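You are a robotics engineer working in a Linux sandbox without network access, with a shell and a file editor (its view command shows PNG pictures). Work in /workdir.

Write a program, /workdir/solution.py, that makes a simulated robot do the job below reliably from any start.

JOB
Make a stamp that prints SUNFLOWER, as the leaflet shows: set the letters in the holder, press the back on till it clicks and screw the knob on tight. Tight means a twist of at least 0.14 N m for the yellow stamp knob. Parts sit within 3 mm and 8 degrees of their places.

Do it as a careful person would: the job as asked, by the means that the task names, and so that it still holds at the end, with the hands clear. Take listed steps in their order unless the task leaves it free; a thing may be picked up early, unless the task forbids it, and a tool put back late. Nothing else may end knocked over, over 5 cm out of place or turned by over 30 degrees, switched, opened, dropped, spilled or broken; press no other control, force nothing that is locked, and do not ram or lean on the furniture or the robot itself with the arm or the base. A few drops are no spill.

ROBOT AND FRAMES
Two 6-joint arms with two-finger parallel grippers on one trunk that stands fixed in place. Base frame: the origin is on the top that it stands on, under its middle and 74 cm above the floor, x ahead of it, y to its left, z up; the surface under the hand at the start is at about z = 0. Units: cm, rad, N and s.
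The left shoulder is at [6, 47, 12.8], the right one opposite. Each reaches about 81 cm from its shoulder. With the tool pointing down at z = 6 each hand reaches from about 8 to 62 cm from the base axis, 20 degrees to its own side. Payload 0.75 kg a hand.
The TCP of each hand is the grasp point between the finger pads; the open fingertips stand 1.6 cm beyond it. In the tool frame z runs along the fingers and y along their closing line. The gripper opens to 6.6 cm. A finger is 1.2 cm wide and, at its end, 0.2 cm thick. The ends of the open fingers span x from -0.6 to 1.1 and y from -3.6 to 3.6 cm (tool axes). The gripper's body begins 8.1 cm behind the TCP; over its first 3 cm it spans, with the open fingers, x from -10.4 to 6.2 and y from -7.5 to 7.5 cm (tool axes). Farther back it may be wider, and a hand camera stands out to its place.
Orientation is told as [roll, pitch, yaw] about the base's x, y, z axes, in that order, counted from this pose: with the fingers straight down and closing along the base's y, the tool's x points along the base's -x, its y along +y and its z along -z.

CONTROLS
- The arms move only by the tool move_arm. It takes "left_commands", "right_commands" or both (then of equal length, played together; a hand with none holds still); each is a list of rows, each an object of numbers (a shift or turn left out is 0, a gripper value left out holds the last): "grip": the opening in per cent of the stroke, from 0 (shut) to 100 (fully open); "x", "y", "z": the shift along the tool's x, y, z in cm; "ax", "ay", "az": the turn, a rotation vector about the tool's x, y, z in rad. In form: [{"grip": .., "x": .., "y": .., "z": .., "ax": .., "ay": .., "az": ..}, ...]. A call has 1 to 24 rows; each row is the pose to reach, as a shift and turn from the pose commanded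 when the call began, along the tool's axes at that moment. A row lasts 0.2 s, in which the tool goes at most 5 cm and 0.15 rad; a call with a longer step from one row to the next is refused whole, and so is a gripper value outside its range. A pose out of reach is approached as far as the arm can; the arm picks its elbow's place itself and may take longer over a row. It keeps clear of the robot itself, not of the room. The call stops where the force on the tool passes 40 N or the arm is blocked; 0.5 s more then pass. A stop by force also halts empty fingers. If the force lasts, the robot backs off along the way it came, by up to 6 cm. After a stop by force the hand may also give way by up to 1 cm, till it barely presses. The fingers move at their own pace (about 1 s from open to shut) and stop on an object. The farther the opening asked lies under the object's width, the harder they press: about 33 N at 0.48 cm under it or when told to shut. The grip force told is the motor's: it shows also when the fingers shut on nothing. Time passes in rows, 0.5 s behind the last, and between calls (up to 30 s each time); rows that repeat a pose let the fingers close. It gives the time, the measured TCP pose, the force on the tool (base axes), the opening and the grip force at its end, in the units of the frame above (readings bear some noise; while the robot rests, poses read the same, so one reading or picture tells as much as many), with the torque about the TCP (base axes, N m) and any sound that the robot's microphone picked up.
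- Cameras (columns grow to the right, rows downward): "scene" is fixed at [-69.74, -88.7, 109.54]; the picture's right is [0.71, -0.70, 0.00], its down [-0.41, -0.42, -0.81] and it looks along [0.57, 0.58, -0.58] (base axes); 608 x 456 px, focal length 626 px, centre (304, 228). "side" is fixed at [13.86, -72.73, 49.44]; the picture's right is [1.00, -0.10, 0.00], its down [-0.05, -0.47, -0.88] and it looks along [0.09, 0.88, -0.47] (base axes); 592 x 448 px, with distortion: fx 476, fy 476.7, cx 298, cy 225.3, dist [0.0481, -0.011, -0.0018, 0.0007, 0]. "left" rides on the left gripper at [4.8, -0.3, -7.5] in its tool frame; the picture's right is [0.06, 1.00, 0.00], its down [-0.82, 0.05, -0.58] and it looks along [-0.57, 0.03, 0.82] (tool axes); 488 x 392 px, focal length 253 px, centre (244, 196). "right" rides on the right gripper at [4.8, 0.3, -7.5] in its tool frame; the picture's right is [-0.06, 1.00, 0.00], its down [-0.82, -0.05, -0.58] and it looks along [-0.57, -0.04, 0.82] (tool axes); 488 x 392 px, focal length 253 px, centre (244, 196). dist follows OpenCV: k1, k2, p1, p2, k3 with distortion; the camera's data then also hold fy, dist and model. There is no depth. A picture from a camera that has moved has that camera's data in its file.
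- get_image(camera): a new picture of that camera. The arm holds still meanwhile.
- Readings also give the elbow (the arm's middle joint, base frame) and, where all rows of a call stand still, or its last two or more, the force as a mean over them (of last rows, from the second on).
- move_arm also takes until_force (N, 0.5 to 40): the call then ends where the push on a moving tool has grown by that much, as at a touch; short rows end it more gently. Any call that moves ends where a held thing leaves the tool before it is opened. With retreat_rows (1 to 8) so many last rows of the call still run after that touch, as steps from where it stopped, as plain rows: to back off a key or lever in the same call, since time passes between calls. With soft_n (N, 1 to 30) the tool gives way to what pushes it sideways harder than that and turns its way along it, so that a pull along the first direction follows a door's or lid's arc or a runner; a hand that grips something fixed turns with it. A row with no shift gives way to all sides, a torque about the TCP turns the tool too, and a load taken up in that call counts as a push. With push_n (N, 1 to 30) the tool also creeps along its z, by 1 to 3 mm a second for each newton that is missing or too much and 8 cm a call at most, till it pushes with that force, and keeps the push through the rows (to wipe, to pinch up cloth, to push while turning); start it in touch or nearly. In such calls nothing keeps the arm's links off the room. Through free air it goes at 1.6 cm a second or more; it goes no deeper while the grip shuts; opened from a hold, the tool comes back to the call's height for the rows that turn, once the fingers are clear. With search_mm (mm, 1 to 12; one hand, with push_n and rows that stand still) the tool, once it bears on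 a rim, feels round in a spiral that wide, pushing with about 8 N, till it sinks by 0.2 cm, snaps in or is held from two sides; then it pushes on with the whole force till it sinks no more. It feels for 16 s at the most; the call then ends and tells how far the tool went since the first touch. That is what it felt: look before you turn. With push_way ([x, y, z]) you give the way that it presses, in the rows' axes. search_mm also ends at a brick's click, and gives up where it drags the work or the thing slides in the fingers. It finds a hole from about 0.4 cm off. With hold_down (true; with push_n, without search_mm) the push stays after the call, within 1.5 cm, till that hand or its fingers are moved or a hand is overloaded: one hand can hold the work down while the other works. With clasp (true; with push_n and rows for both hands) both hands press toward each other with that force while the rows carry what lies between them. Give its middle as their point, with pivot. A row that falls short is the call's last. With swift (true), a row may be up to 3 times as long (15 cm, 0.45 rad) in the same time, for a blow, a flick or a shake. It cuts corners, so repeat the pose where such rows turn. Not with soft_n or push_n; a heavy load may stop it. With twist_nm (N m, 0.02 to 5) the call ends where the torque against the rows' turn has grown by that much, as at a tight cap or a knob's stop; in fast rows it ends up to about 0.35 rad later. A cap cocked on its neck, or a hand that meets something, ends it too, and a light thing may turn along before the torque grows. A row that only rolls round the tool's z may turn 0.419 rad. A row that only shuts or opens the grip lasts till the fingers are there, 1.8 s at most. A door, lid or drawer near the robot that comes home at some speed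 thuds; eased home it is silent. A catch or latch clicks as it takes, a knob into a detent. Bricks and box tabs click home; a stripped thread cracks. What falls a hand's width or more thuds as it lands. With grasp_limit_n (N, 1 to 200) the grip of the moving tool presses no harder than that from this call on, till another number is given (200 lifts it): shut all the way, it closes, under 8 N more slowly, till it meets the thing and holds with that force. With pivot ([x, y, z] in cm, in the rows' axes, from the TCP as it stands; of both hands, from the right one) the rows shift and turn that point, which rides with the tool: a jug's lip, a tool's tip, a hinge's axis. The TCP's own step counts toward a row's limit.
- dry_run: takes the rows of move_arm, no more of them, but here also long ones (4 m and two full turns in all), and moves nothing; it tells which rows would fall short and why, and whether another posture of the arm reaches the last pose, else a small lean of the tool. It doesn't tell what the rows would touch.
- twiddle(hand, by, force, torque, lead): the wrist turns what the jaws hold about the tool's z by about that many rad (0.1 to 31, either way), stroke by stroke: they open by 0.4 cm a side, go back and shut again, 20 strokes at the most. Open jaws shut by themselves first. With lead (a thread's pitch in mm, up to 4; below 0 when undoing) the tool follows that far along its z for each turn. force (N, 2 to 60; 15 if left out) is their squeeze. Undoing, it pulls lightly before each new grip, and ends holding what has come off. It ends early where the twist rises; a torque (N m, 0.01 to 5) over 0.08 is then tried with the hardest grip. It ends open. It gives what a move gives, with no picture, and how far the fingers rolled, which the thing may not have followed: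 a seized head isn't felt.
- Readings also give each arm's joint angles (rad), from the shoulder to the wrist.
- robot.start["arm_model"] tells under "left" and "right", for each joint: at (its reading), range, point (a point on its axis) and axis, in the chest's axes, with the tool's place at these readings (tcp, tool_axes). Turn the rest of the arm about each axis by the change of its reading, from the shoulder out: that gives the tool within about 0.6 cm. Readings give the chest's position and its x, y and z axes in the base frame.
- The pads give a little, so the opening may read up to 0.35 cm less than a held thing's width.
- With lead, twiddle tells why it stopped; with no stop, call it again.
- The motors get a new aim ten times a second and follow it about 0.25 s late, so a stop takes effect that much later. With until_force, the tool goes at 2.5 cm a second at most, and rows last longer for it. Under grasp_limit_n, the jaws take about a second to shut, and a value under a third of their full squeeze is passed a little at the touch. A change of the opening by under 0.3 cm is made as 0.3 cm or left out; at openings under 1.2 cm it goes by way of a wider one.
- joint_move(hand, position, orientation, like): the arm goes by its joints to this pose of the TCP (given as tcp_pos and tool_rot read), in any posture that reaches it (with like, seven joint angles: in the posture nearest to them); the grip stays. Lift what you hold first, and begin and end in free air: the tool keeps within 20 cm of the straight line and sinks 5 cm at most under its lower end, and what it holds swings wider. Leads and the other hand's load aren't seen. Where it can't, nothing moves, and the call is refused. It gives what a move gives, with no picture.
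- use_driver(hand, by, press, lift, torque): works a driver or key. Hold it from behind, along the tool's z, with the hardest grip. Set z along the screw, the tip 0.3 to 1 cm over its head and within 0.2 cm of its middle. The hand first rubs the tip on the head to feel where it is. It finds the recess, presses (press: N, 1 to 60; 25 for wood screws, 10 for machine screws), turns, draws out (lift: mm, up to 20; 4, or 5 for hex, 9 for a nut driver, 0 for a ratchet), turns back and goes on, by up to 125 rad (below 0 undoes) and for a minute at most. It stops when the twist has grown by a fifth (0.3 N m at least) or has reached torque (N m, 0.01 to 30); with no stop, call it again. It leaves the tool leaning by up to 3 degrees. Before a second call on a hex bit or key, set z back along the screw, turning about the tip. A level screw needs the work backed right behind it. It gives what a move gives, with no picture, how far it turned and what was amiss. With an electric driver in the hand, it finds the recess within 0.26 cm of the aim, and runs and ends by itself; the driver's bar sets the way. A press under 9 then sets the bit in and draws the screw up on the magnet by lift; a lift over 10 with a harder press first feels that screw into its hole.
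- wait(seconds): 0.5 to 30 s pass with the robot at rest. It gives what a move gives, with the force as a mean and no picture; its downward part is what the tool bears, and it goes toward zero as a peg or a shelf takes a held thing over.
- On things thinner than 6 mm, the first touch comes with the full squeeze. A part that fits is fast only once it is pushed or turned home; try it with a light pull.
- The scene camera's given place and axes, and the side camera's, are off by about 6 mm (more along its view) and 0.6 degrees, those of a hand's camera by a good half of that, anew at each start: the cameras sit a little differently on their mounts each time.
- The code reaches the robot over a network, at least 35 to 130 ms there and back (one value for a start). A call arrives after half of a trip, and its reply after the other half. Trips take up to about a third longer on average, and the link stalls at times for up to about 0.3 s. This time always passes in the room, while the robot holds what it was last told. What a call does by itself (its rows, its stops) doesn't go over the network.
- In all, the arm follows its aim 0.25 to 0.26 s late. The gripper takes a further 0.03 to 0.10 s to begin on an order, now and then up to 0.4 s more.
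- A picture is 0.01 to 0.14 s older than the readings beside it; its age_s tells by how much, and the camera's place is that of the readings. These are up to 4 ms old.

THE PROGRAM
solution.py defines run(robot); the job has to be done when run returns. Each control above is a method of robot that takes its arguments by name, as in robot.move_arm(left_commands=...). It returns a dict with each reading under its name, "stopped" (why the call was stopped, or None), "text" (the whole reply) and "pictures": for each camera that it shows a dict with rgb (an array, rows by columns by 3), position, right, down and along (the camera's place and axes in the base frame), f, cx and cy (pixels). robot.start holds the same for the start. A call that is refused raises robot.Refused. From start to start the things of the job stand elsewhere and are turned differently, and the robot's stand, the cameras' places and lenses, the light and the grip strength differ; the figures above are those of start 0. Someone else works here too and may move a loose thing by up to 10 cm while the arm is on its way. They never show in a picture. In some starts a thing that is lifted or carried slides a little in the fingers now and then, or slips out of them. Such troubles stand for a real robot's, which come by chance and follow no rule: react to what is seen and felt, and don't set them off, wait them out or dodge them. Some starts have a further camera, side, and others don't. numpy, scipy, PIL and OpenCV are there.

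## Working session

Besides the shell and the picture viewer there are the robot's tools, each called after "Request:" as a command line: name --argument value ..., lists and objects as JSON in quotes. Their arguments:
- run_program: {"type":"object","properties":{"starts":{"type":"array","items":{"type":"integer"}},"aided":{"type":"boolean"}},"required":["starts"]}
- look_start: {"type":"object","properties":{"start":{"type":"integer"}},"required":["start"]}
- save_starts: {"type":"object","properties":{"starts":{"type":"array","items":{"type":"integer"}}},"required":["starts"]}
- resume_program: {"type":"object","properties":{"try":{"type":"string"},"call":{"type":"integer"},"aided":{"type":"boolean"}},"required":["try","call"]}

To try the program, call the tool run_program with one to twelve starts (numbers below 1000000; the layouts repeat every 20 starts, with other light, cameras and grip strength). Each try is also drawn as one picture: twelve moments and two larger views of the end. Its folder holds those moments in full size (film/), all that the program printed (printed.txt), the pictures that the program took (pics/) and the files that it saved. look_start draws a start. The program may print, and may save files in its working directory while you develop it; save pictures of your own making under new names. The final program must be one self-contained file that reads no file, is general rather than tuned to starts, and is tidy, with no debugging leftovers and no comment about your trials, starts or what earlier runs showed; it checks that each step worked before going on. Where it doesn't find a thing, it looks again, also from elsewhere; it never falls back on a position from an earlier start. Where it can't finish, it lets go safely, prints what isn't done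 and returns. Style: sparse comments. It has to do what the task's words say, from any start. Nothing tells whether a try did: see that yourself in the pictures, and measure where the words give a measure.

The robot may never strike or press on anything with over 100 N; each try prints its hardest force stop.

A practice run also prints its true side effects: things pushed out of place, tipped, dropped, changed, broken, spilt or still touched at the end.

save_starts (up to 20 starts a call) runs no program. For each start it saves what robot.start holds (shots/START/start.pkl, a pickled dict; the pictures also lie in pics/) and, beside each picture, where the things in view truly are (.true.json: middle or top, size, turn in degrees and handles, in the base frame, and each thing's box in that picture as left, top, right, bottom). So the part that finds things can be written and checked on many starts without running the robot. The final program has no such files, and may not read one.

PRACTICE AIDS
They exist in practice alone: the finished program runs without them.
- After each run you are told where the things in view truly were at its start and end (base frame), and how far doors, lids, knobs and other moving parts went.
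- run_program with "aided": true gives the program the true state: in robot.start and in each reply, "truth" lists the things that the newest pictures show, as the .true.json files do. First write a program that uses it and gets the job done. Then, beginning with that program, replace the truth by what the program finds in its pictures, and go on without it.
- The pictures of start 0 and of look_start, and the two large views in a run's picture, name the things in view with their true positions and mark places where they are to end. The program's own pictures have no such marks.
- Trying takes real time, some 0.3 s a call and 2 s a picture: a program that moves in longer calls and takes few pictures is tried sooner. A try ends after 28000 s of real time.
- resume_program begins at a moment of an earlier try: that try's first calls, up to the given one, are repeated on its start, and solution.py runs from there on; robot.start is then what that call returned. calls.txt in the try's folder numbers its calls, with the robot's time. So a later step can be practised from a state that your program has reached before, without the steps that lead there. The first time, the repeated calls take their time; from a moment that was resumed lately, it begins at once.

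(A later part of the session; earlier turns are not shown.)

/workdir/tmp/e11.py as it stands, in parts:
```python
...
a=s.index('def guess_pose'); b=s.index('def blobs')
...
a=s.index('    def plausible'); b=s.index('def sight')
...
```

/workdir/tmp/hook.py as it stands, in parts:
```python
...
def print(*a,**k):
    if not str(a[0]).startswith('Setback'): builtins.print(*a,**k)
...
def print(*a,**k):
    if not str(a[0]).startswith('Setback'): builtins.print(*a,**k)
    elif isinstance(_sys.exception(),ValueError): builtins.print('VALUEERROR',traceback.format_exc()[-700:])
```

Request:
run_program --starts '[500,502,504,505,506,508,510,513,515,516]'

```text
start 500: the program ran to its end; ended at 792 s after 433 calls; force stops 0; side effects: none; picture: runs/036_start500/film.png
truly, at the start (base frame, cm): letter o peg middle [45.2, 13.8, 3.1], turned 159.0 degrees; letter f peg middle [33.3, 33.3, 3.1], turned -78.0 degrees; letter s peg middle [39.5, -11.0, 3.1], turned -136.0 degrees; letter w peg middle [31.9, -9.4, 3.1], turned 165.0 degrees; letter e peg middle [17.5, 8.4, 2.2], turned -113.0 degrees; letter r peg middle [29.5, 27.0, 3.1], turned 16.0 degrees; letter n peg middle [19.6, 19.5, 2.2], turned -80.0 degrees; letter l peg middle [25.0, -0.5, 3.1], turned -165.0 degrees; letter u peg middle [17.3, -19.6, 2.2], turned 101.0 degrees; stamp back middle [44.5, -2.8, 2.0], turned -91.0 degrees; yellow stamp knob middle [34.3, 6.8, 2.7], turned -151.0 degrees; letter y peg middle [33.5, -18.5, 3.3], turned -90.0 degrees; letter a peg middle [33.5, 24.5, 3.3], turned -90.0 degrees; letter holder middle [29.0, 3.0, 4.1], turned -90.0 degrees; letter d peg middle [26.5, 29.0, 3.3], turned -90.0 degrees; stamp board middle [36.5, 3.0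, 1.4], turned -90.0 degrees
truly, at the end (base frame, cm): letter o peg middle [29.0, 1.3, 3.4], turned 90.0 degrees; letter f peg middle [29.0, 4.8, 3.4], turned -91.0 degrees; letter s peg middle [29.0, 10.0, 3.4], turned -90.0 degrees; letter w peg middle [29.0, -0.5, 3.4], turned -90.0 degrees; letter e peg middle [29.0, -2.2, 3.4], turned -91.0 degrees; letter r peg middle [29.0, -4.0, 3.4], turned -91.0 degrees; letter n peg middle [29.0, 6.6, 3.4], turned -90.0 degrees; letter l peg middle [29.0, 3.1, 3.4], turned -90.0 degrees; letter u peg middle [29.1, 8.3, 3.4], turned -90.0 degrees; stamp back middle [29.0, 3.1, 6.6], turned -90.0 degrees; yellow stamp knob middle [29.0, 3.1, 8.5], turned -33.0 degrees; letter d peg middle [26.5, 29.0, 3.3], turned -90.0 degrees; letter a peg middle [33.5, 24.5, 3.3], turned -90.0 degrees; letter y peg middle [33.5, -18.5, 3.3], turned -90.0 degrees
Setback while the letter W is not set: it is not down in its slot
Setback while the letter W is not set: the fingers did not get round it

start 502: the program ran to its end; ended at 680 s after 400 calls; force stops 0; side effects: none; picture: runs/036_start502/film.png
truly, at the start (base frame, cm): letter o peg middle [35.8, 8.5, 3.1], turned -19.0 degrees; letter f peg middle [36.1, 35.7, 3.1], turned 36.0 degrees; letter s peg middle [36.8, -14.5, 3.1], turned -105.0 degrees; letter w peg middle [32.0, -29.1, 3.1], turned 56.0 degrees; letter e peg middle [30.3, 22.6, 3.1], turned 65.0 degrees; letter r peg middle [18.8, 19.8, 2.2], turned -45.0 degrees; letter n peg middle [30.3, -23.1, 3.1], turned -76.0 degrees; letter l peg middle [25.3, 12.5, 3.1], turned 163.0 degrees; letter u peg middle [23.8, -10.3, 3.1], turned 151.0 degrees; stamp back middle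 [44.5, -5.4, 2.0], turned 100.0 degrees; yellow stamp knob middle [46.0, 13.7, 2.7], turned -13.0 degrees; letter a peg middle [33.5, 24.5, 3.3], turned -90.0 degrees; letter y peg middle [33.5, -18.5, 3.3], turned -90.0 degrees; letter holder middle [29.0, 3.0, 4.1], turned -90.0 degrees; letter d peg middle [26.5, 29.0, 3.3], turned -90.0 degrees; stamp board middle [36.5, 3.0, 1.4], turned -90.0 degrees
truly, at the end (base frame, cm): letter o peg middle [29.0, 1.2, 3.4], turned -90.0 degrees; letter f peg middle [29.0, 4.7, 3.4], turned -90.0 degrees; letter s peg middle [29.1, 9.9, 3.4], turned -90.0 degrees; letter w peg middle [29.0, -0.5, 3.4], turned -90.0 degrees; letter e peg middle [29.0, -2.3, 3.4], turned -90.0 degrees; letter n peg middle [29.0, 6.5, 3.4], turned -90.0 degrees; letter l peg middle [29.0, 2.9, 3.4], turned -90.0 degrees; letter u peg middle [29.0, 8.2, 3.4], turned -90.0 degrees; stamp back middle [29.0, 3.0, 6.6], turned 90.0 degrees; yellow stamp knob middle [29.0, 3.0, 8.5], turned 129.0 degrees; letter d peg middle [26.5, 29.0, 3.3], turned -90.0 degrees; letter a peg middle [33.5, 24.5, 3.3], turned -90.0 degrees; letter y peg middle [33.5, -18.5, 3.3], turned -90.0 degrees

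start 504: the program ran to its end; ended at 719 s after 402 calls; force stops 0; side effects: none; picture: runs/036_start504/film.png
truly, at the start (base frame, cm): letter o peg middle [47.9, -4.7, 3.1], turned 72.0 degrees; letter f peg middle [37.8, 28.3, 3.1], turned 77.0 degrees; letter s peg middle [32.9, 3.0, 3.1], turned -69.0 degrees; letter w peg middle [33.1, -29.4, 3.1], turned 66.0 degrees; letter e peg middle [19.1, 4.0, 2.2], turned 23.0 degrees; letter r peg middle [23.3, 8.5, 3.1], turned 110.0 degrees; letter n peg middle [21.2, -0.4, 3.1], turned -89.0 degrees; letter l peg middle [18.8, -7.5, 2.2], turned 66.0 degrees; letter u peg middle [17.7, -14.1, 2.2], turned -154.0 degrees; stamp back middle [41.7, -1.5, 2.3], turned -82.0 degrees; yellow stamp knob middle [34.4, 7.9, 2.7], turned 180.0 degrees; letter y peg middle [33.5, -18.5, 3.3], turned -90.0 degrees; letter holder middle [29.0, 3.0, 4.1], turned -90.0 degrees; letter a peg middle [33.5, 24.5, 3.3], turned -90.0 degrees; stamp board middle [36.5, 3.0, 1.4], turned -90.0 degrees; letter d peg middle [26.5, 29.0, 3.3], turned -90.0 degrees
truly, at the end (base frame, cm): letter o peg middle [29.0, 1.3, 3.4], turned 90.0 degrees; letter f peg middle [29.0, 4.7, 3.4], turned -90.0 degrees; letter s peg middle [29.0, 10.0, 3.4], turned -90.0 degrees; letter w peg middle [29.0, -0.5, 3.4], turned -90.0 degrees; letter e peg middle [29.0, -2.3, 3.4], turned -90.0 degrees; letter r peg middle [29.0, -4.0, 3.4], turned -90.0 degrees; letter n peg middle [29.0, 6.5, 3.4], turned -90.0 degrees; letter l peg middle [29.0, 3.0, 3.4], turned -91.0 degrees; letter u peg middle [29.0, 8.3, 3.4], turned -90.0 degrees; stamp back middle [29.0, 3.0, 6.6], turned -90.0 degrees; yellow stamp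 knob middle [29.0, 3.0, 8.5], turned -52.0 degrees; letter d peg middle [26.5, 29.0, 3.3], turned -90.0 degrees; letter a peg middle [33.5, 24.5, 3.3], turned -90.0 degrees; letter y peg middle [33.5, -18.5, 3.3], turned -90.0 degrees

start 505: the program ran to its end; ended at 869 s after 459 calls; force stops 0; side effects: none; picture: runs/036_start505/film.png
truly, at the start (base frame, cm): letter o peg middle [30.7, 8.5, 3.1], turned 119.0 degrees; letter f peg middle [28.5, 29.0, 3.3], turned -90.0 degrees; letter s peg middle [28.9, -7.9, 3.1], turned 146.0 degrees; letter w peg middle [33.0, -30.0, 3.1], turned -59.0 degrees; letter e peg middle [11.2, 9.6, 0.8], turned 81.0 degrees; letter r peg middle [18.4, 1.8, 3.1], turned 35.0 degrees; letter n peg middle [13.5, -16.4, 0.8], turned -49.0 degrees; letter l peg middle [12.7, -5.8, 2.2], turned 38.0 degrees; letter u peg middle [16.1, -5.2, 3.1], turned -144.0 degrees; stamp back middle [36.5, 23.5, 2.0], turned 65.0 degrees; yellow stamp knob middle [42.9, -3.6, 2.7], turned -99.0 degrees; letter y peg middle [28.5, -18.5, 3.3], turned -90.0 degrees; letter a peg middle [28.5, 24.5, 3.3], turned -90.0 degrees; letter holder middle [24.0, 3.0, 4.1], turned -90.0 degrees; stamp board middle [31.5, 3.0, 1.4], turned -90.0 degrees; letter d peg middle [21.5, 29.0, 3.3], turned -90.0 degrees
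truly, at the end (base frame, cm): letter o peg middle [24.0, 1.3, 3.4], turned 91.0 degrees; letter f peg middle [24.0, 4.8, 3.4], turned -90.0 degrees; letter s peg middle [24.0, 10.1, 3.4], turned 90.0 degrees; letter w peg middle [24.0, -0.5, 3.4], turned -91.0 degrees; letter e peg middle [24.0, -2.2, 3.4], turned -89.0 degrees; letter r peg middle [24.0, -3.9, 3.4], turned -90.0 degrees; letter n peg middle [24.0, 6.6, 3.4], turned -90.0 degrees; letter l peg middle [24.0, 3.0, 3.4], turned -90.0 degrees; letter u peg middle [24.0, 8.3, 3.4], turned -91.0 degrees; stamp back middle [24.0, 3.1, 6.6], turned 90.0 degrees; yellow stamp knob middle [24.0, 3.1, 8.5], turned 69.0 degrees; letter d peg middle [21.5, 29.0, 3.3], turned -90.0 degrees; letter a peg middle [28.5, 24.5, 3.3], turned -90.0 degrees; letter y peg middle [28.5, -18.5, 3.3], turned -90.0 degrees
Setback while the letter E is not set: from close by the peg reads otherwise

start 506: the program ran to its end; ended at 595 s after 360 calls; force stops 0; side effects: none; picture: runs/036_start506/film.png
truly, at the start (base frame, cm): letter o peg middle [47.4, -11.9, 3.1], turned 98.0 degrees; letter f peg middle [33.6, 23.0, 3.1], turned 113.0 degrees; letter s peg middle [38.1, -15.9, 3.1], turned -154.0 degrees; letter w peg middle [36.1, -38.8, 3.1], turned -96.0 degrees; letter e peg middle [19.6, 2.7, 2.2], turned -70.0 degrees; letter r peg middle [22.3, -10.1, 3.1], turned 24.0 degrees; letter n peg middle [28.3, -36.4, 3.1], turned -144.0 degrees; letter l peg middle [17.0, -0.9, 2.2], turned -165.0 degrees; letter u peg middle [19.7, -16.5, 2.2], turned 174.0 degrees; stamp back middle [36.5, -0.4, 2.0], turned 89.0 degrees; yellow stamp knob middle [45.9, -19.6, 2.7], turned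 -64.0 degrees; letter y peg middle [33.5, -28.5, 3.3], turned -90.0 degrees; letter d peg middle [26.5, 19.0, 3.3], turned -90.0 degrees; letter a peg middle [33.5, 14.5, 3.3], turned -90.0 degrees; letter holder middle [29.0, -7.0, 4.1], turned -90.0 degrees; stamp board middle [36.5, -7.0, 1.4], turned -90.0 degrees
truly, at the end (base frame, cm): letter o peg middle [29.0, -8.8, 3.4], turned 90.0 degrees; letter f peg middle [29.0, -5.2, 3.4], turned -90.0 degrees; letter s peg middle [29.0, 0.0, 3.4], turned -90.0 degrees; letter w peg middle [29.0, -10.5, 3.4], turned -90.0 degrees; letter e peg middle [29.0, -12.2, 3.4], turned -90.0 degrees; letter r peg middle [29.0, -14.0, 3.4], turned -90.0 degrees; letter n peg middle [29.0, -3.5, 3.4], turned -91.0 degrees; letter l peg middle [29.0, -7.0, 3.4], turned -90.0 degrees; letter u peg middle [29.0, -1.8, 3.4], turned -90.0 degrees; stamp back middle [29.0, -7.0, 6.6], turned 90.0 degrees; yellow stamp knob middle [29.0, -7.0, 8.5], turned 137.0 degrees; letter y peg middle [33.5, -28.5, 3.3], turned -90.0 degrees; letter d peg middle [26.5, 19.0, 3.3], turned -90.0 degrees; letter a peg middle [33.5, 14.5, 3.3], turned -90.0 degrees

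start 508: the program ran to its end; ended at 899 s after 450 calls; force stops 0; side effects: none; picture: runs/036_start508/film.png
truly, at the start (base frame, cm): letter o peg middle [32.4, 25.8, 3.1], turned 19.0 degrees; letter f peg middle [33.5, 48.3, 3.1], turned -52.0 degrees; letter s peg middle [34.1, 5.9, 3.1], turned 8.0 degrees; letter w peg middle [36.0, -15.7, 3.1], turned 6.0 degrees; letter e peg middle [20.9, 28.8, 3.1], turned -18.0 degrees; letter r peg middle [16.8, 32.9, 2.2], turned 137.0 degrees; letter n peg middle [17.3, -2.8, 2.2], turned 165.0 degrees; letter l peg middle [15.5, 18.1, 0.8], turned -150.0 degrees; letter u peg middle [21.0, 3.8, 3.1], turned -113.0 degrees; stamp back middle [45.6, 21.7, 2.0], turned 64.0 degrees; yellow stamp knob middle [45.3, -3.8, 2.7], turned -145.0 degrees; letter y peg middle [33.5, -8.5, 3.3], turned -90.0 degrees; letter holder middle [29.0, 13.0, 4.1], turned -90.0 degrees; stamp board middle [36.5, 13.0, 1.4], turned -90.0 degrees; letter a peg middle [33.5, 34.5, 3.3], turned -90.0 degrees; letter d peg middle [26.5, 39.0, 3.3], turned -90.0 degrees
truly, at the end (base frame, cm): letter o peg middle [29.0, 11.3, 3.4], turned -90.0 degrees; letter f peg middle [29.0, 14.8, 3.4], turned -90.0 degrees; letter s peg middle [29.0, 20.1, 3.4], turned -90.0 degrees; letter w peg middle [29.0, 9.5, 3.4], turned -91.0 degrees; letter e peg middle [29.0, 7.8, 3.4], turned -90.0 degrees; letter r peg middle [29.0, 6.0, 3.4], turned -90.0 degrees; letter n peg middle [29.0, 16.5, 3.4], turned -92.0 degrees; letter l peg middle [29.0, 13.0, 3.4], turned -90.0 degrees; letter u peg middle [29.0, 18.3, 3.4], turned -90.0 degrees; stamp back middle [29.0, 13.0, 6.6], turned 90.0 degrees; yellow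 stamp knob middle [29.0, 13.0, 8.5], turned 42.0 degrees; letter d peg middle [26.5, 39.0, 3.3], turned -90.0 degrees; letter a peg middle [33.5, 34.5, 3.3], turned -90.0 degrees; letter holder middle [29.0, 13.0, 4.1], turned -90.0 degrees

start 510: the program ran to its end; ended at 715 s after 400 calls; force stops 0; side effects: none; picture: runs/036_start510/film.png
truly, at the start (base frame, cm): letter o peg middle [34.1, 17.0, 3.1], turned -132.0 degrees; letter f peg middle [34.1, 38.9, 3.1], turned 93.0 degrees; letter s peg middle [43.8, -8.1, 3.1], turned 152.0 degrees; letter w peg middle [33.7, -24.3, 3.1], turned 113.0 degrees; letter e peg middle [22.4, -0.3, 3.1], turned -90.0 degrees; letter r peg middle [17.4, 9.7, 2.2], turned -18.0 degrees; letter n peg middle [25.4, 0.3, 3.1], turned -165.0 degrees; letter l peg middle [26.9, -21.2, 3.1], turned 73.0 degrees; letter u peg middle [19.2, -3.5, 2.2], turned 118.0 degrees; stamp back middle [45.8, 21.9, 2.0], turned 104.0 degrees; yellow stamp knob middle [37.3, 1.5, 2.7], turned -78.0 degrees; letter a peg middle [33.5, 29.5, 3.3], turned -90.0 degrees; letter d peg middle [26.5, 34.0, 3.3], turned -90.0 degrees; letter y peg middle [33.5, -13.5, 3.3], turned -90.0 degrees; letter holder middle [29.0, 8.0, 4.1], turned -90.0 degrees; stamp board middle [36.5, 8.0, 1.4], turned -90.0 degrees
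truly, at the end (base frame, cm): letter o peg middle [29.0, 6.3, 3.4], turned -90.0 degrees; letter f peg middle [29.0, 9.8, 3.4], turned -90.0 degrees; letter s peg middle [29.0, 15.1, 3.4], turned -90.0 degrees; letter w peg middle [29.0, 4.6, 3.4], turned -90.0 degrees; letter e peg middle [29.0, 2.8, 3.4], turned -91.0 degrees; letter r peg middle [29.0, 1.1, 3.4], turned -90.0 degrees; letter n peg middle [29.0, 11.6, 3.4], turned -90.0 degrees; letter l peg middle [29.0, 8.1, 3.4], turned -90.0 degrees; letter u peg middle [29.0, 13.3, 3.4], turned -90.0 degrees; stamp back middle [29.0, 8.0, 6.6], turned 90.0 degrees; yellow stamp knob middle [29.0, 8.0, 8.5], turned 155.0 degrees; letter d peg middle [26.5, 34.0, 3.3], turned -90.0 degrees; letter a peg middle [33.5, 29.5, 3.3], turned -90.0 degrees; letter y peg middle [33.5, -13.5, 3.3], turned -90.0 degrees
Setback while the letter E is not set: it is not where it was seen

start 513: the program ran to its end; ended at 729 s after 394 calls; force stops 0; side effects: none; picture: runs/036_start513/film.png
truly, at the start (base frame, cm): letter o peg middle [38.1, -2.6, 3.1], turned 26.0 degrees; letter f peg middle [30.3, 30.5, 3.1], turned -21.0 degrees; letter s peg middle [34.9, -22.1, 3.1], turned 33.0 degrees; letter w peg middle [30.6, -31.6, 3.1], turned 95.0 degrees; letter e peg middle [12.7, 17.1, 2.2], turned -58.0 degrees; letter r peg middle [20.0, 4.3, 3.1], turned 15.0 degrees; letter n peg middle [17.2, -19.8, 3.1], turned -15.0 degrees; letter l peg middle [13.3, 3.4, 2.2], turned 82.0 degrees; letter u peg middle [20.1, -5.2, 3.1], turned -137.0 degrees; stamp back middle [35.0, 14.2, 2.5], turned 95.0 degrees; yellow stamp knob middle [28.5, 0.7, 2.7], turned 178.0 degrees;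 letter holder middle [24.0, -2.0, 4.1], turned -90.0 degrees; stamp board middle [31.5, -2.0, 1.4], turned -90.0 degrees; letter y peg middle [28.5, -23.5, 3.3], turned -90.0 degrees; letter a peg middle [28.5, 19.5, 3.3], turned -90.0 degrees; stamp leaflet middle [58.6, -1.2, 13.3], turned -91.0 degrees
truly, at the end (base frame, cm): letter o peg middle [24.0, -3.8, 3.4], turned 89.0 degrees; letter f peg middle [24.0, -0.3, 3.4], turned -90.0 degrees; letter s peg middle [24.0, 5.0, 3.4], turned 90.0 degrees; letter w peg middle [24.0, -5.6, 3.4], turned -90.0 degrees; letter e peg middle [24.0, -7.3, 3.4], turned -91.0 degrees; letter r peg middle [23.9, -9.0, 3.4], turned -90.0 degrees; letter n peg middle [24.0, 1.4, 3.4], turned -90.0 degrees; letter l peg middle [24.0, -2.0, 3.4], turned -90.0 degrees; letter u peg middle [24.0, 3.2, 3.4], turned -92.0 degrees; stamp back middle [24.0, -2.0, 6.6], turned 90.0 degrees; yellow stamp knob middle [24.0, -2.0, 8.5], turned 35.0 degrees; letter d peg middle [21.5, 24.0, 3.3], turned -90.0 degrees; letter y peg middle [28.5, -23.5, 3.3], turned -90.0 degrees; letter a peg middle [28.5, 19.5, 3.3], turned -90.0 degrees

start 515: the program ran to its end; ended at 703 s after 406 calls; force stops 0; side effects: none; picture: runs/036_start515/film.png
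truly, at the start (base frame, cm): letter o peg middle [35.1, 14.5, 3.1], turned 70.0 degrees; letter f peg middle [32.4, 23.6, 3.1], turned -11.0 degrees; letter s peg middle [39.7, -19.2, 3.1], turned -28.0 degrees; letter w peg middle [30.5, -37.0, 3.1], turned 9.0 degrees; letter e peg middle [21.4, -14.3, 3.1], turned 88.0 degrees; letter r peg middle [12.1, 3.0, 2.2], turned -170.0 degrees; letter n peg middle [18.4, -7.5, 3.1], turned -129.0 degrees; letter l peg middle [12.6, -21.9, 2.2], turned 21.0 degrees; letter u peg middle [17.8, -1.9, 3.1], turned 22.0 degrees; stamp back middle [34.4, -6.1, 2.7], turned -88.0 degrees; yellow stamp knob middle [40.5, -5.9, 2.7], turned 24.0 degrees; letter y peg middle [28.5, -23.5, 3.3], turned -90.0 degrees; letter holder middle [24.0, -2.0, 4.1], turned -90.0 degrees; letter a peg middle [28.5, 19.5, 3.3], turned -90.0 degrees; stamp board middle [31.5, -2.0, 1.4], turned -90.0 degrees; letter d peg middle [21.5, 24.0, 3.3], turned -90.0 degrees
truly, at the end (base frame, cm): letter o peg middle [24.0, -3.8, 3.4], turned 90.0 degrees; letter f peg middle [24.0, -0.3, 3.4], turned -90.0 degrees; letter s peg middle [24.0, 5.0, 3.4], turned 90.0 degrees; letter w peg middle [24.0, -5.5, 3.4], turned -90.0 degrees; letter e peg middle [24.0, -7.3, 3.4], turned -90.0 degrees; letter r peg middle [24.0, -9.1, 3.4], turned -90.0 degrees; letter n peg middle [24.0, 1.5, 3.4], turned -90.0 degrees; letter l peg middle [24.0, -2.0, 3.4], turned -90.0 degrees; letter u peg middle [24.0, 3.2, 3.4], turned -90.0 degrees; stamp back middle [24.0, -2.0, 6.6], turned -90.0 degrees; yellow stamp knob middle [24.0, -2.0, 8.5], turned 106.0 degrees; letter d peg middle [21.5, 24.0, 3.3], turned -90.0 degrees; letter y peg middle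 [28.5, -23.5, 3.3], turned -90.0 degrees; letter a peg middle [28.5, 19.5, 3.3], turned -90.0 degrees

start 516: the program ran to its end; ended at 726 s after 427 calls; force stops 0; side effects: none; picture: runs/036_start516/film.png
truly, at the start (base frame, cm): letter o peg middle [44.4, -0.5, 3.1], turned -107.0 degrees; letter f peg middle [34.8, 36.4, 3.1], turned -98.0 degrees; letter s peg middle [43.8, -18.5, 3.1], turned -2.0 degrees; letter w peg middle [36.9, -30.0, 3.1], turned 21.0 degrees; letter e peg middle [29.5, 27.5, 3.1], turned -115.0 degrees; letter r peg middle [24.2, 2.1, 3.1], turned -70.0 degrees; letter n peg middle [24.3, -7.4, 3.1], turned 168.0 degrees; letter l peg middle [26.6, -11.1, 3.1], turned -106.0 degrees; letter u peg middle [18.7, -20.7, 2.2], turned 19.0 degrees; stamp back middle [37.1, -3.4, 2.0], turned -72.0 degrees; yellow stamp knob middle [46.0, 4.5, 2.7], turned 49.0 degrees; letter y peg middle [33.5, -18.5, 3.3], turned -90.0 degrees; letter a peg middle [33.5, 24.5, 3.3], turned -90.0 degrees; letter holder middle [29.0, 3.0, 4.1], turned -90.0 degrees; stamp board middle [36.5, 3.0, 1.4], turned -90.0 degrees; letter d peg middle [26.5, 29.0, 3.3], turned -90.0 degrees
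truly, at the end (base frame, cm): letter o peg middle [29.0, 1.2, 3.4], turned -90.0 degrees; letter f peg middle [29.0, 4.8, 3.4], turned -90.0 degrees; letter s peg middle [29.0, 10.0, 3.4], turned 90.0 degrees; letter e peg middle [29.0, -2.3, 3.4], turned -90.0 degrees; letter r peg middle [28.9, -4.1, 3.4], turned -90.0 degrees; letter n peg middle [29.0, 6.5, 3.4], turned 90.0 degrees; letter l peg middle [29.0, 3.0, 3.4], turned -90.0 degrees; letter u peg middle [29.0, 8.2, 3.4], turned -90.0 degrees; stamp back middle [29.0, 3.0, 6.6], turned -90.0 degrees; yellow stamp knob middle [29.0, 3.0, 8.5], turned -158.0 degrees; letter d peg middle [26.5, 29.0, 3.3], turned -90.0 degrees; letter a peg middle [33.5, 24.5, 3.3], turned -90.0 degrees; letter y peg middle [33.5, -18.5, 3.3], turned -90.0 degrees
```

```bash
cd /workdir; ls runs/036_start502 runs/036_start502/film; ls runs/036_start502/pics | tail -42 | tr '\n' ' '; echo; for s in 500 502 504 505 506 508 510 513 515 516; do echo $s $(ls runs/036_start$s/pics/*.png runs/036_start$s/pics/*.jpg 2>/dev/null | wc -l); done
```

```text
runs/036_start502:
calls.txt
film
film.png
pics
printed.txt
solution.py

runs/036_start502/film:
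00_0s.png
01_32s.png
02_57s.png
03_95s.png
04_127s.png
05_166s.png
06_215s.png
07_270s.png
08_339s.png
09_457s.png
10_563s.png
11_680s.png
303_right.json 303_right.png 305_right.json 305_right.png 311_right.json 311_right.png 313_right.json 313_right.png 315_right.json 315_right.png 331_right.json 331_right.png 335_left.json 335_left.png 337_left.json 337_left.png 341_left.json 341_left.png 344_left.json 344_left.png 346_left.json 346_left.png 358_left.json 358_left.png 361_left.json 361_left.png 363_left.json 363_left.png 370_left.json 370_left.png 379_left.json 379_left.png 386_left.json 386_left.png 393_left.json 393_left.png 401_left.json 401_left.png 409_left.json 409_left.png 443_left.json 443_left.png 
500 110
502 94
504 97
505 126
506 91
508 120
510 102
513 106
515 94
516 100
```

View /workdir/runs/036_start502/film.png

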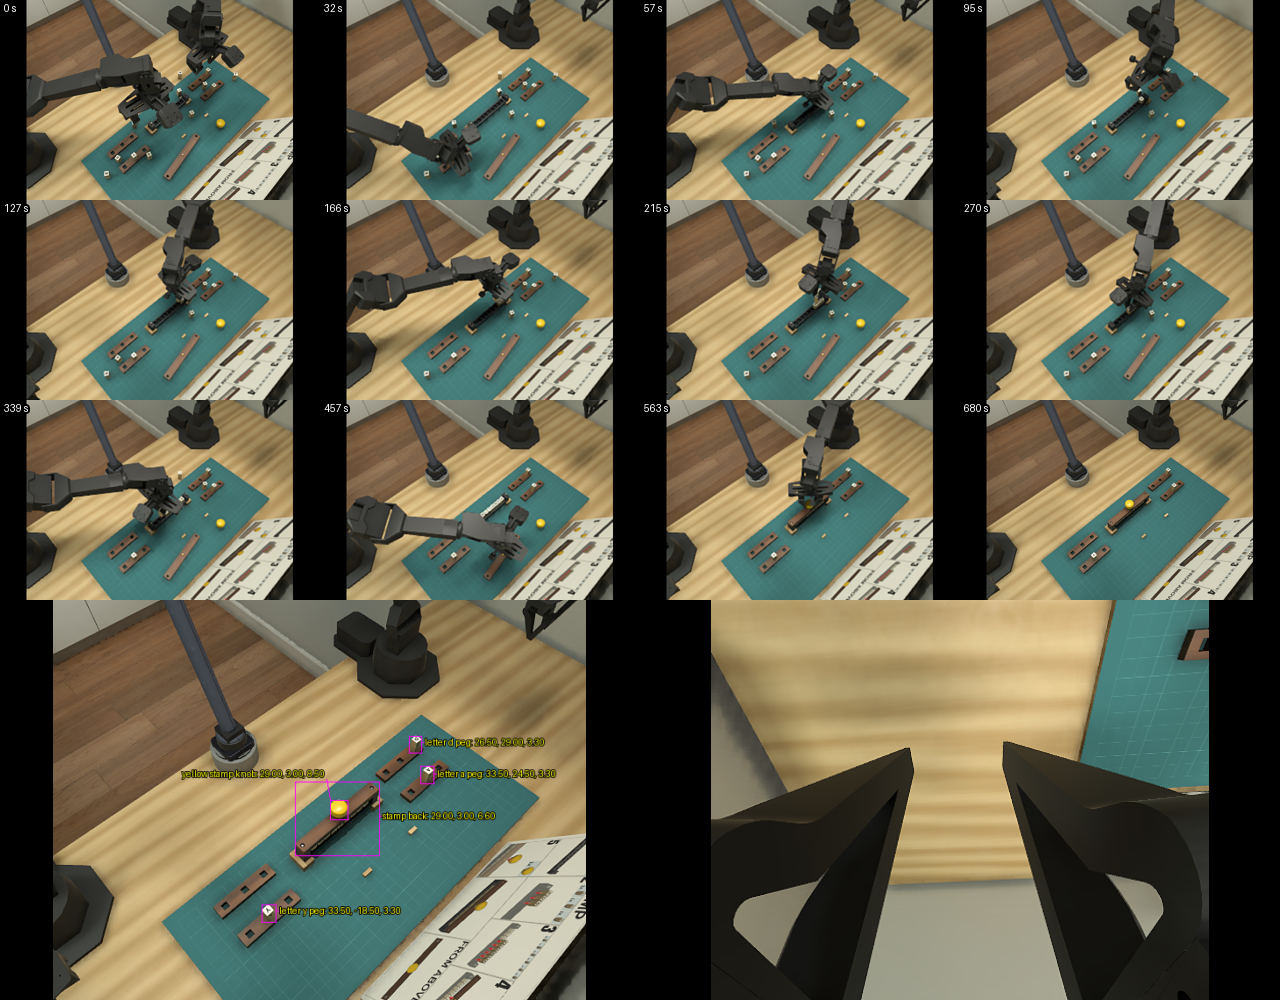

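```bash
cd /workdir; cat > tmp/q2.py <<'EOF'
import glob,cv2,numpy as np,json,sys
def pics(s): return sorted(glob.glob(f'runs/036_start{s}/pics/*_left.png')+glob.glob(f'runs/036_start{s}/pics/*_right.png'),key=lambda f:int(f.split('/')[-1].split('_')[0]))
def sheet(fs,cols,out,sc=.5):
    ims=[]
    for f in fs:
        im=cv2.imread(f); im=cv2.resize(im[::-1,::-1] if 'pics' in f else im,(int(488*sc),int(392*sc)),interpolation=cv2.INTER_AREA); cv2.putText(im,f.split('/')[1][-3:]+' '+f.split('/')[-1][:-4],(3,14),0,.45,(0,0,255),1); ims.append(im)
    while len(ims)%cols: ims.append(ims[0]*0)
    cv2.imwrite(out,np.vstack([np.hstack(ims[i:i+cols]) for i in range(0,len(ims),cols)]))
if __name__=='__main__':
    sheet(pics(502)[-30:-18]+pics(516)[-33:-21],6,'tmp/a.png')
    sheet(pics(500)[36:72],6,'tmp/b.png')
EOF
python tmp/q2.py; ls runs/036_start508/film
```

```text
00_0s.png
01_38s.png
02_65s.png
03_113s.png
04_163s.png
05_209s.png
06_296s.png
07_367s.png
08_516s.png
09_720s.png
10_806s.png
11_899s.png
```

View /workdir/tmp/a.png

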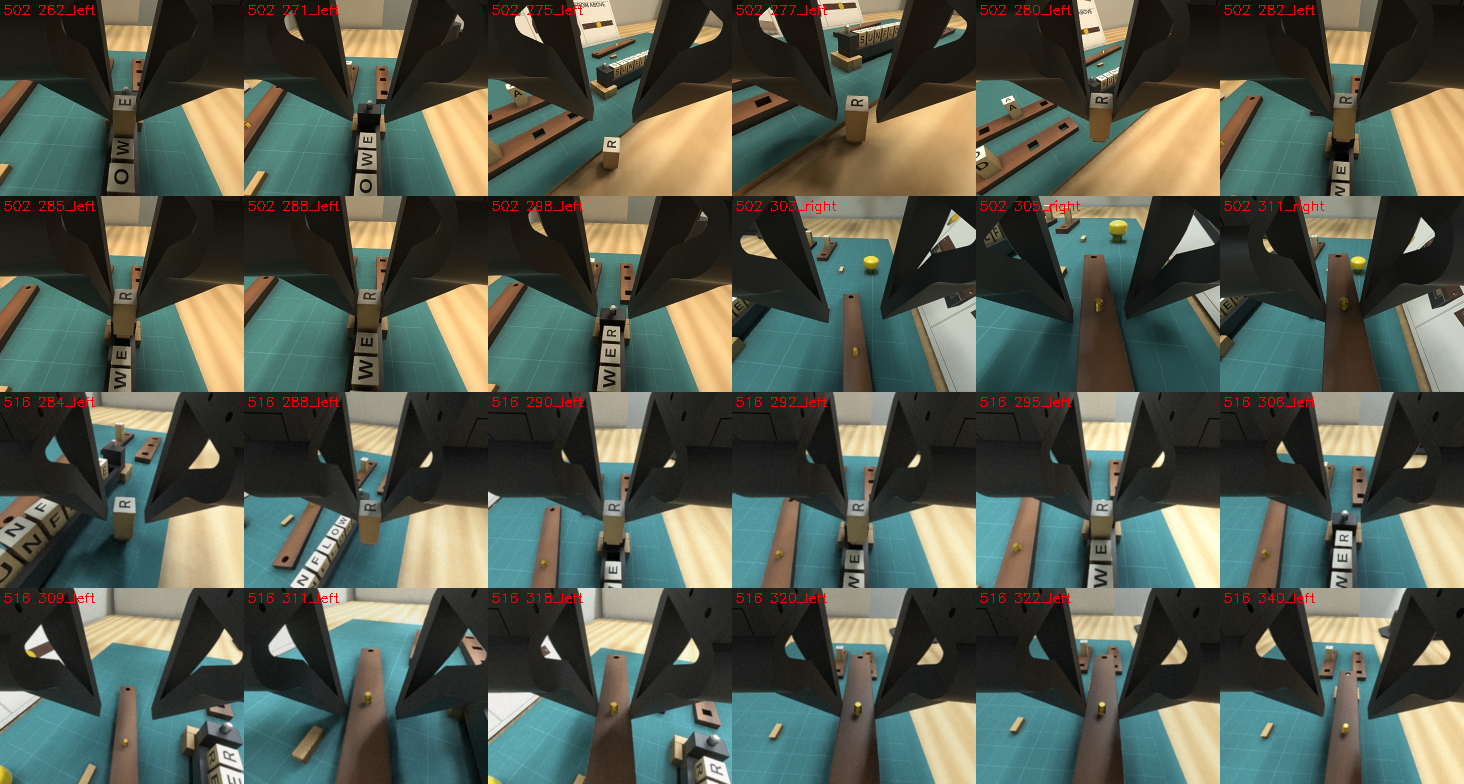

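View /workdir/tmp/b.png

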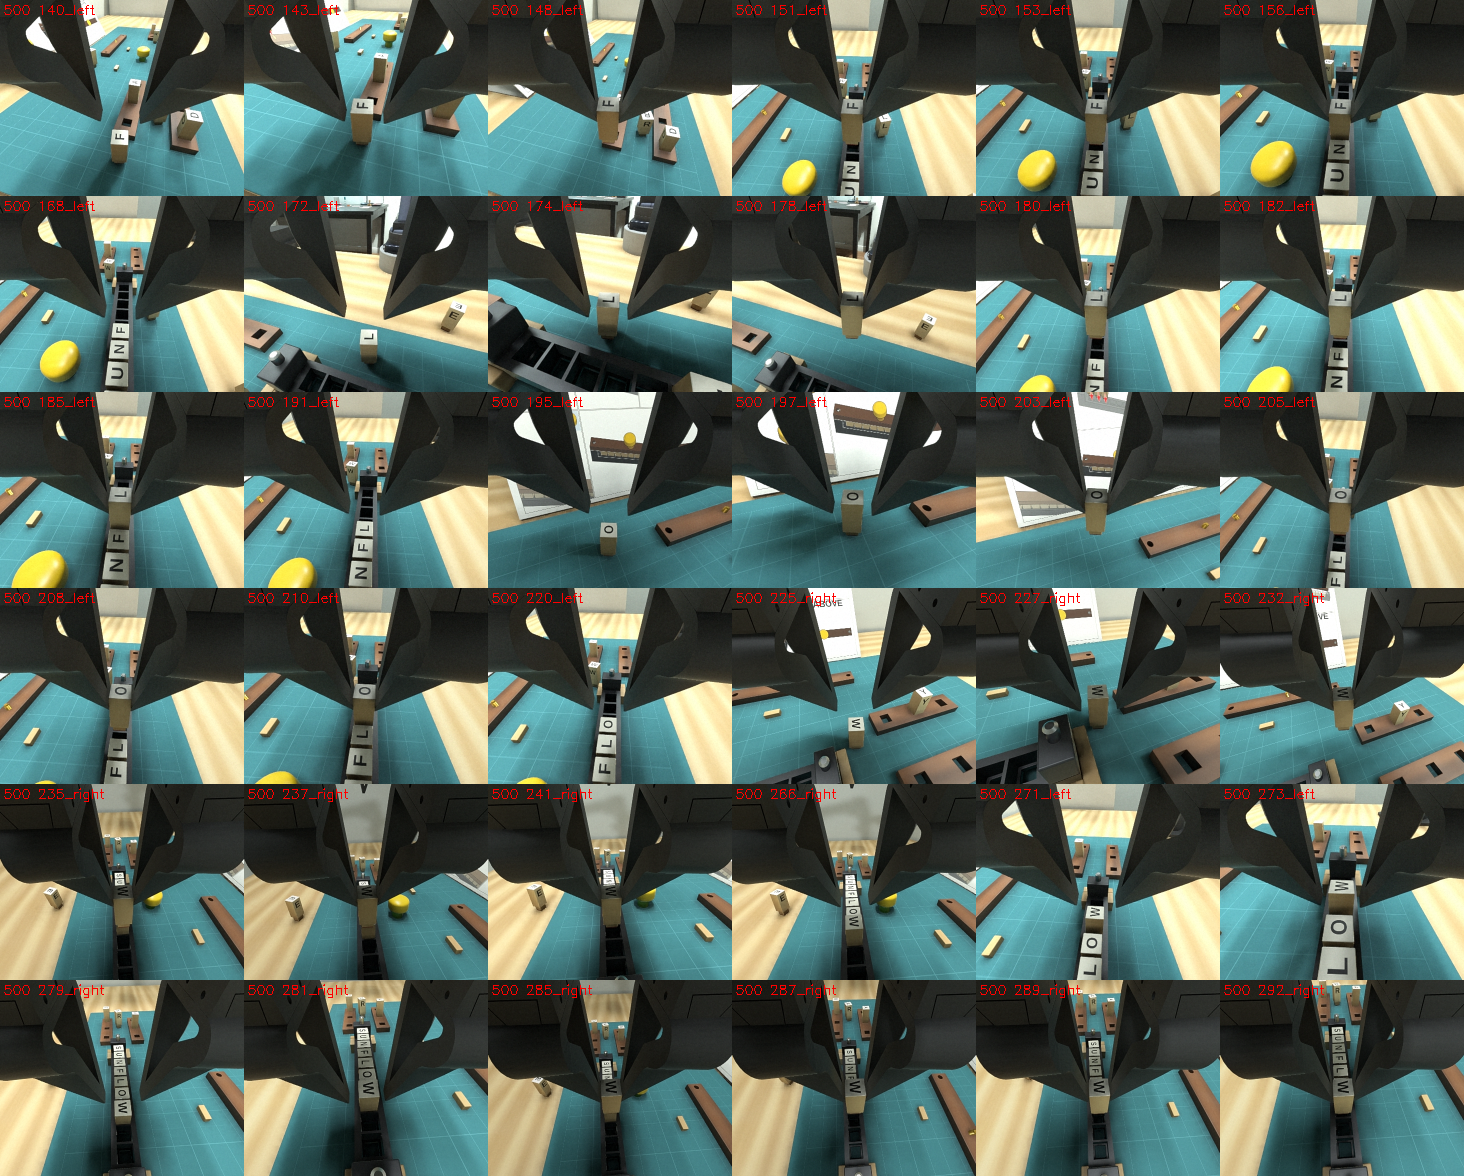

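```bash
cd /workdir; cat > tmp/q3.py <<'EOF'
from q2 import *
P={int(f.split('/')[-1].split('_')[0]):f for f in pics(500)}
print(sorted(P))
sheet([P[k] for k in (235,237,241,266,271,273,279,281,285)],3,'tmp/a.png',1)
EOF
python tmp/q3.py; sed -n 205,275p runs/036_start500/calls.txt | awk '{printf "%s:%s:%s ", $1,$2,$4}'
```

```text
[0, 7, 10, 13, 20, 22, 25, 28, 38, 42, 45, 47, 51, 54, 58, 60, 64, 67, 69, 74, 79, 82, 85, 88, 90, 94, 107, 109, 113, 115, 121, 123, 126, 129, 137, 140, 143, 148, 151, 153, 156, 168, 172, 174, 178, 180, 182, 185, 191, 195, 197, 203, 205, 208, 210, 220, 225, 227, 232, 235, 237, 241, 266, 271, 273, 279, 281, 285, 287, 289, 292, 301, 305, 308, 313, 315, 317, 319, 327, 330, 332, 336, 338, 341, 344, 351, 355, 358, 361, 363, 365, 379, 384, 386, 389, 391, 393, 406, 409, 411, 419, 425, 431, 438, 443, 450, 479]
205:386.1:move_arm 206:386.2:get_image 207:388.0:move_arm 208:388.8:move_arm 209:390.6:move_arm 210:391.4:move_arm 211:392.2:move_arm 212:393.0:move_arm 213:393.8:move_arm 214:396.0:move_arm 215:397.3:move_arm 216:398.1:move_arm 217:398.9:move_arm 218:401.1:move_arm 219:402.3:move_arm 220:403.1:move_arm 221:403.9:move_arm 222:406.1:move_arm 223:407.3:move_arm 224:408.2:move_arm 225:409.1:move_arm 226:411.3:move_arm 227:412.9:move_arm 228:413.9:move_arm 229:415.5:move_arm 230:415.6:get_image 231:421.2:move_arm 232:422.1:joint_move 233:426.7:move_arm 234:426.8:get_image 235:433.3:move_arm 236:433.4:get_image 237:438.5:move_arm 238:443.2:move_arm 239:444.0:joint_move 240:448.9:move_arm 241:448.9:get_image 242:451.8:move_arm 243:451.9:get_image 244:453.8:move_arm 245:455.0:move_arm 246:457.0:move_arm 247:457.1:get_image 248:459.7:move_arm 249:459.8:get_image 250:462.7:move_arm 251:462.8:get_image 252:464.7:move_arm 253:466.5:move_arm 254:466.6:get_image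 255:468.5:move_arm 256:470.3:move_arm 257:471.2:move_arm 258:473.4:move_arm 259:475.2:move_arm 260:476.2:move_arm 261:478.0:move_arm 262:478.1:get_image 263:484.2:move_arm 264:485.1:joint_move 265:490.1:move_arm 266:490.2:get_image 267:495.0:move_arm 268:495.1:get_image 269:498.1:move_arm 270:498.9:move_arm 271:500.1:move_arm 272:502.6:move_arm 273:502.7:get_image 274:508.0:move_arm 275:508.1:get_image 
```

View /workdir/tmp/a.png

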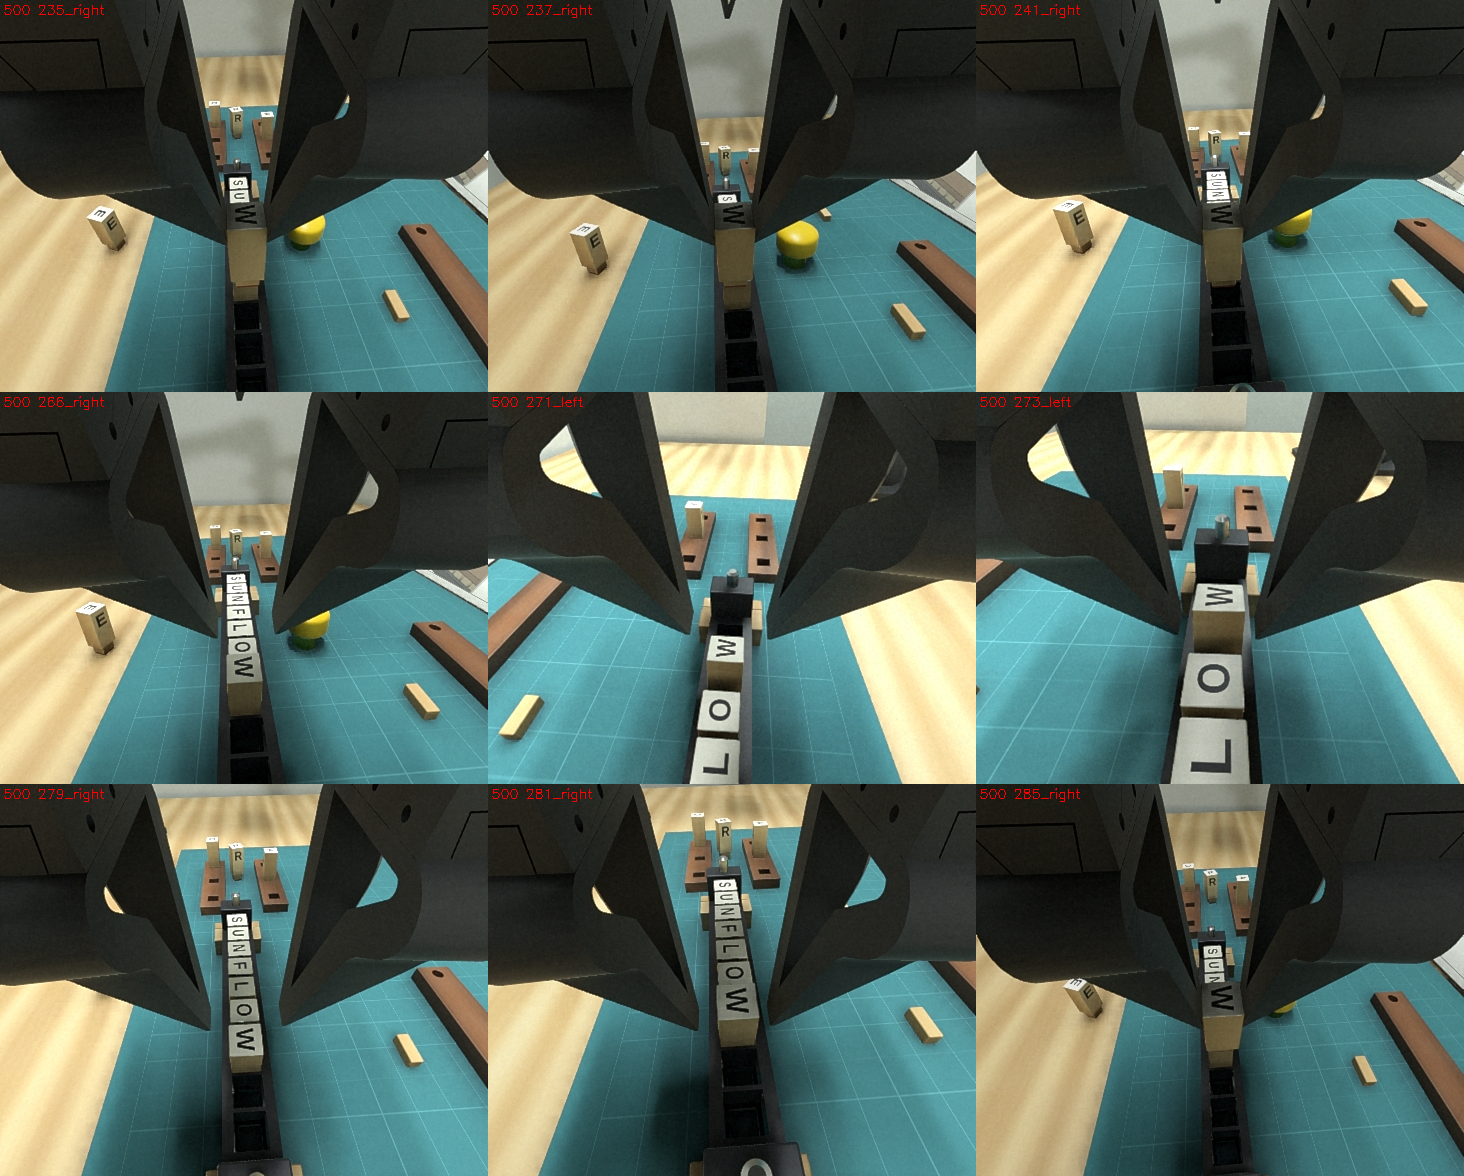

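```bash
cd /workdir; cat > tmp/ends.py <<'EOF'
import glob,cv2,numpy as np,sys
ims=[]
for d in sorted(glob.glob(f'runs/{sys.argv[1]}_start*')):
    im=cv2.imread(sorted(glob.glob(d+'/film/*.png'))[-1]); im=cv2.resize(im[40:],(400,274),interpolation=cv2.INTER_AREA); cv2.putText(im,d[-3:],(3,16),0,.6,(0,0,255),2); ims.append(im)
while len(ims)%4: ims.append(ims[0]*0)
cv2.imwrite('tmp/a.png',np.vstack([np.hstack(ims[i:i+4]) for i in range(0,len(ims),4)]))
EOF
python tmp/ends.py 036; cmp solution.py old/sol_e22.py && cp solution.py old/sol_good_036.py
```

```text
(no output)
```

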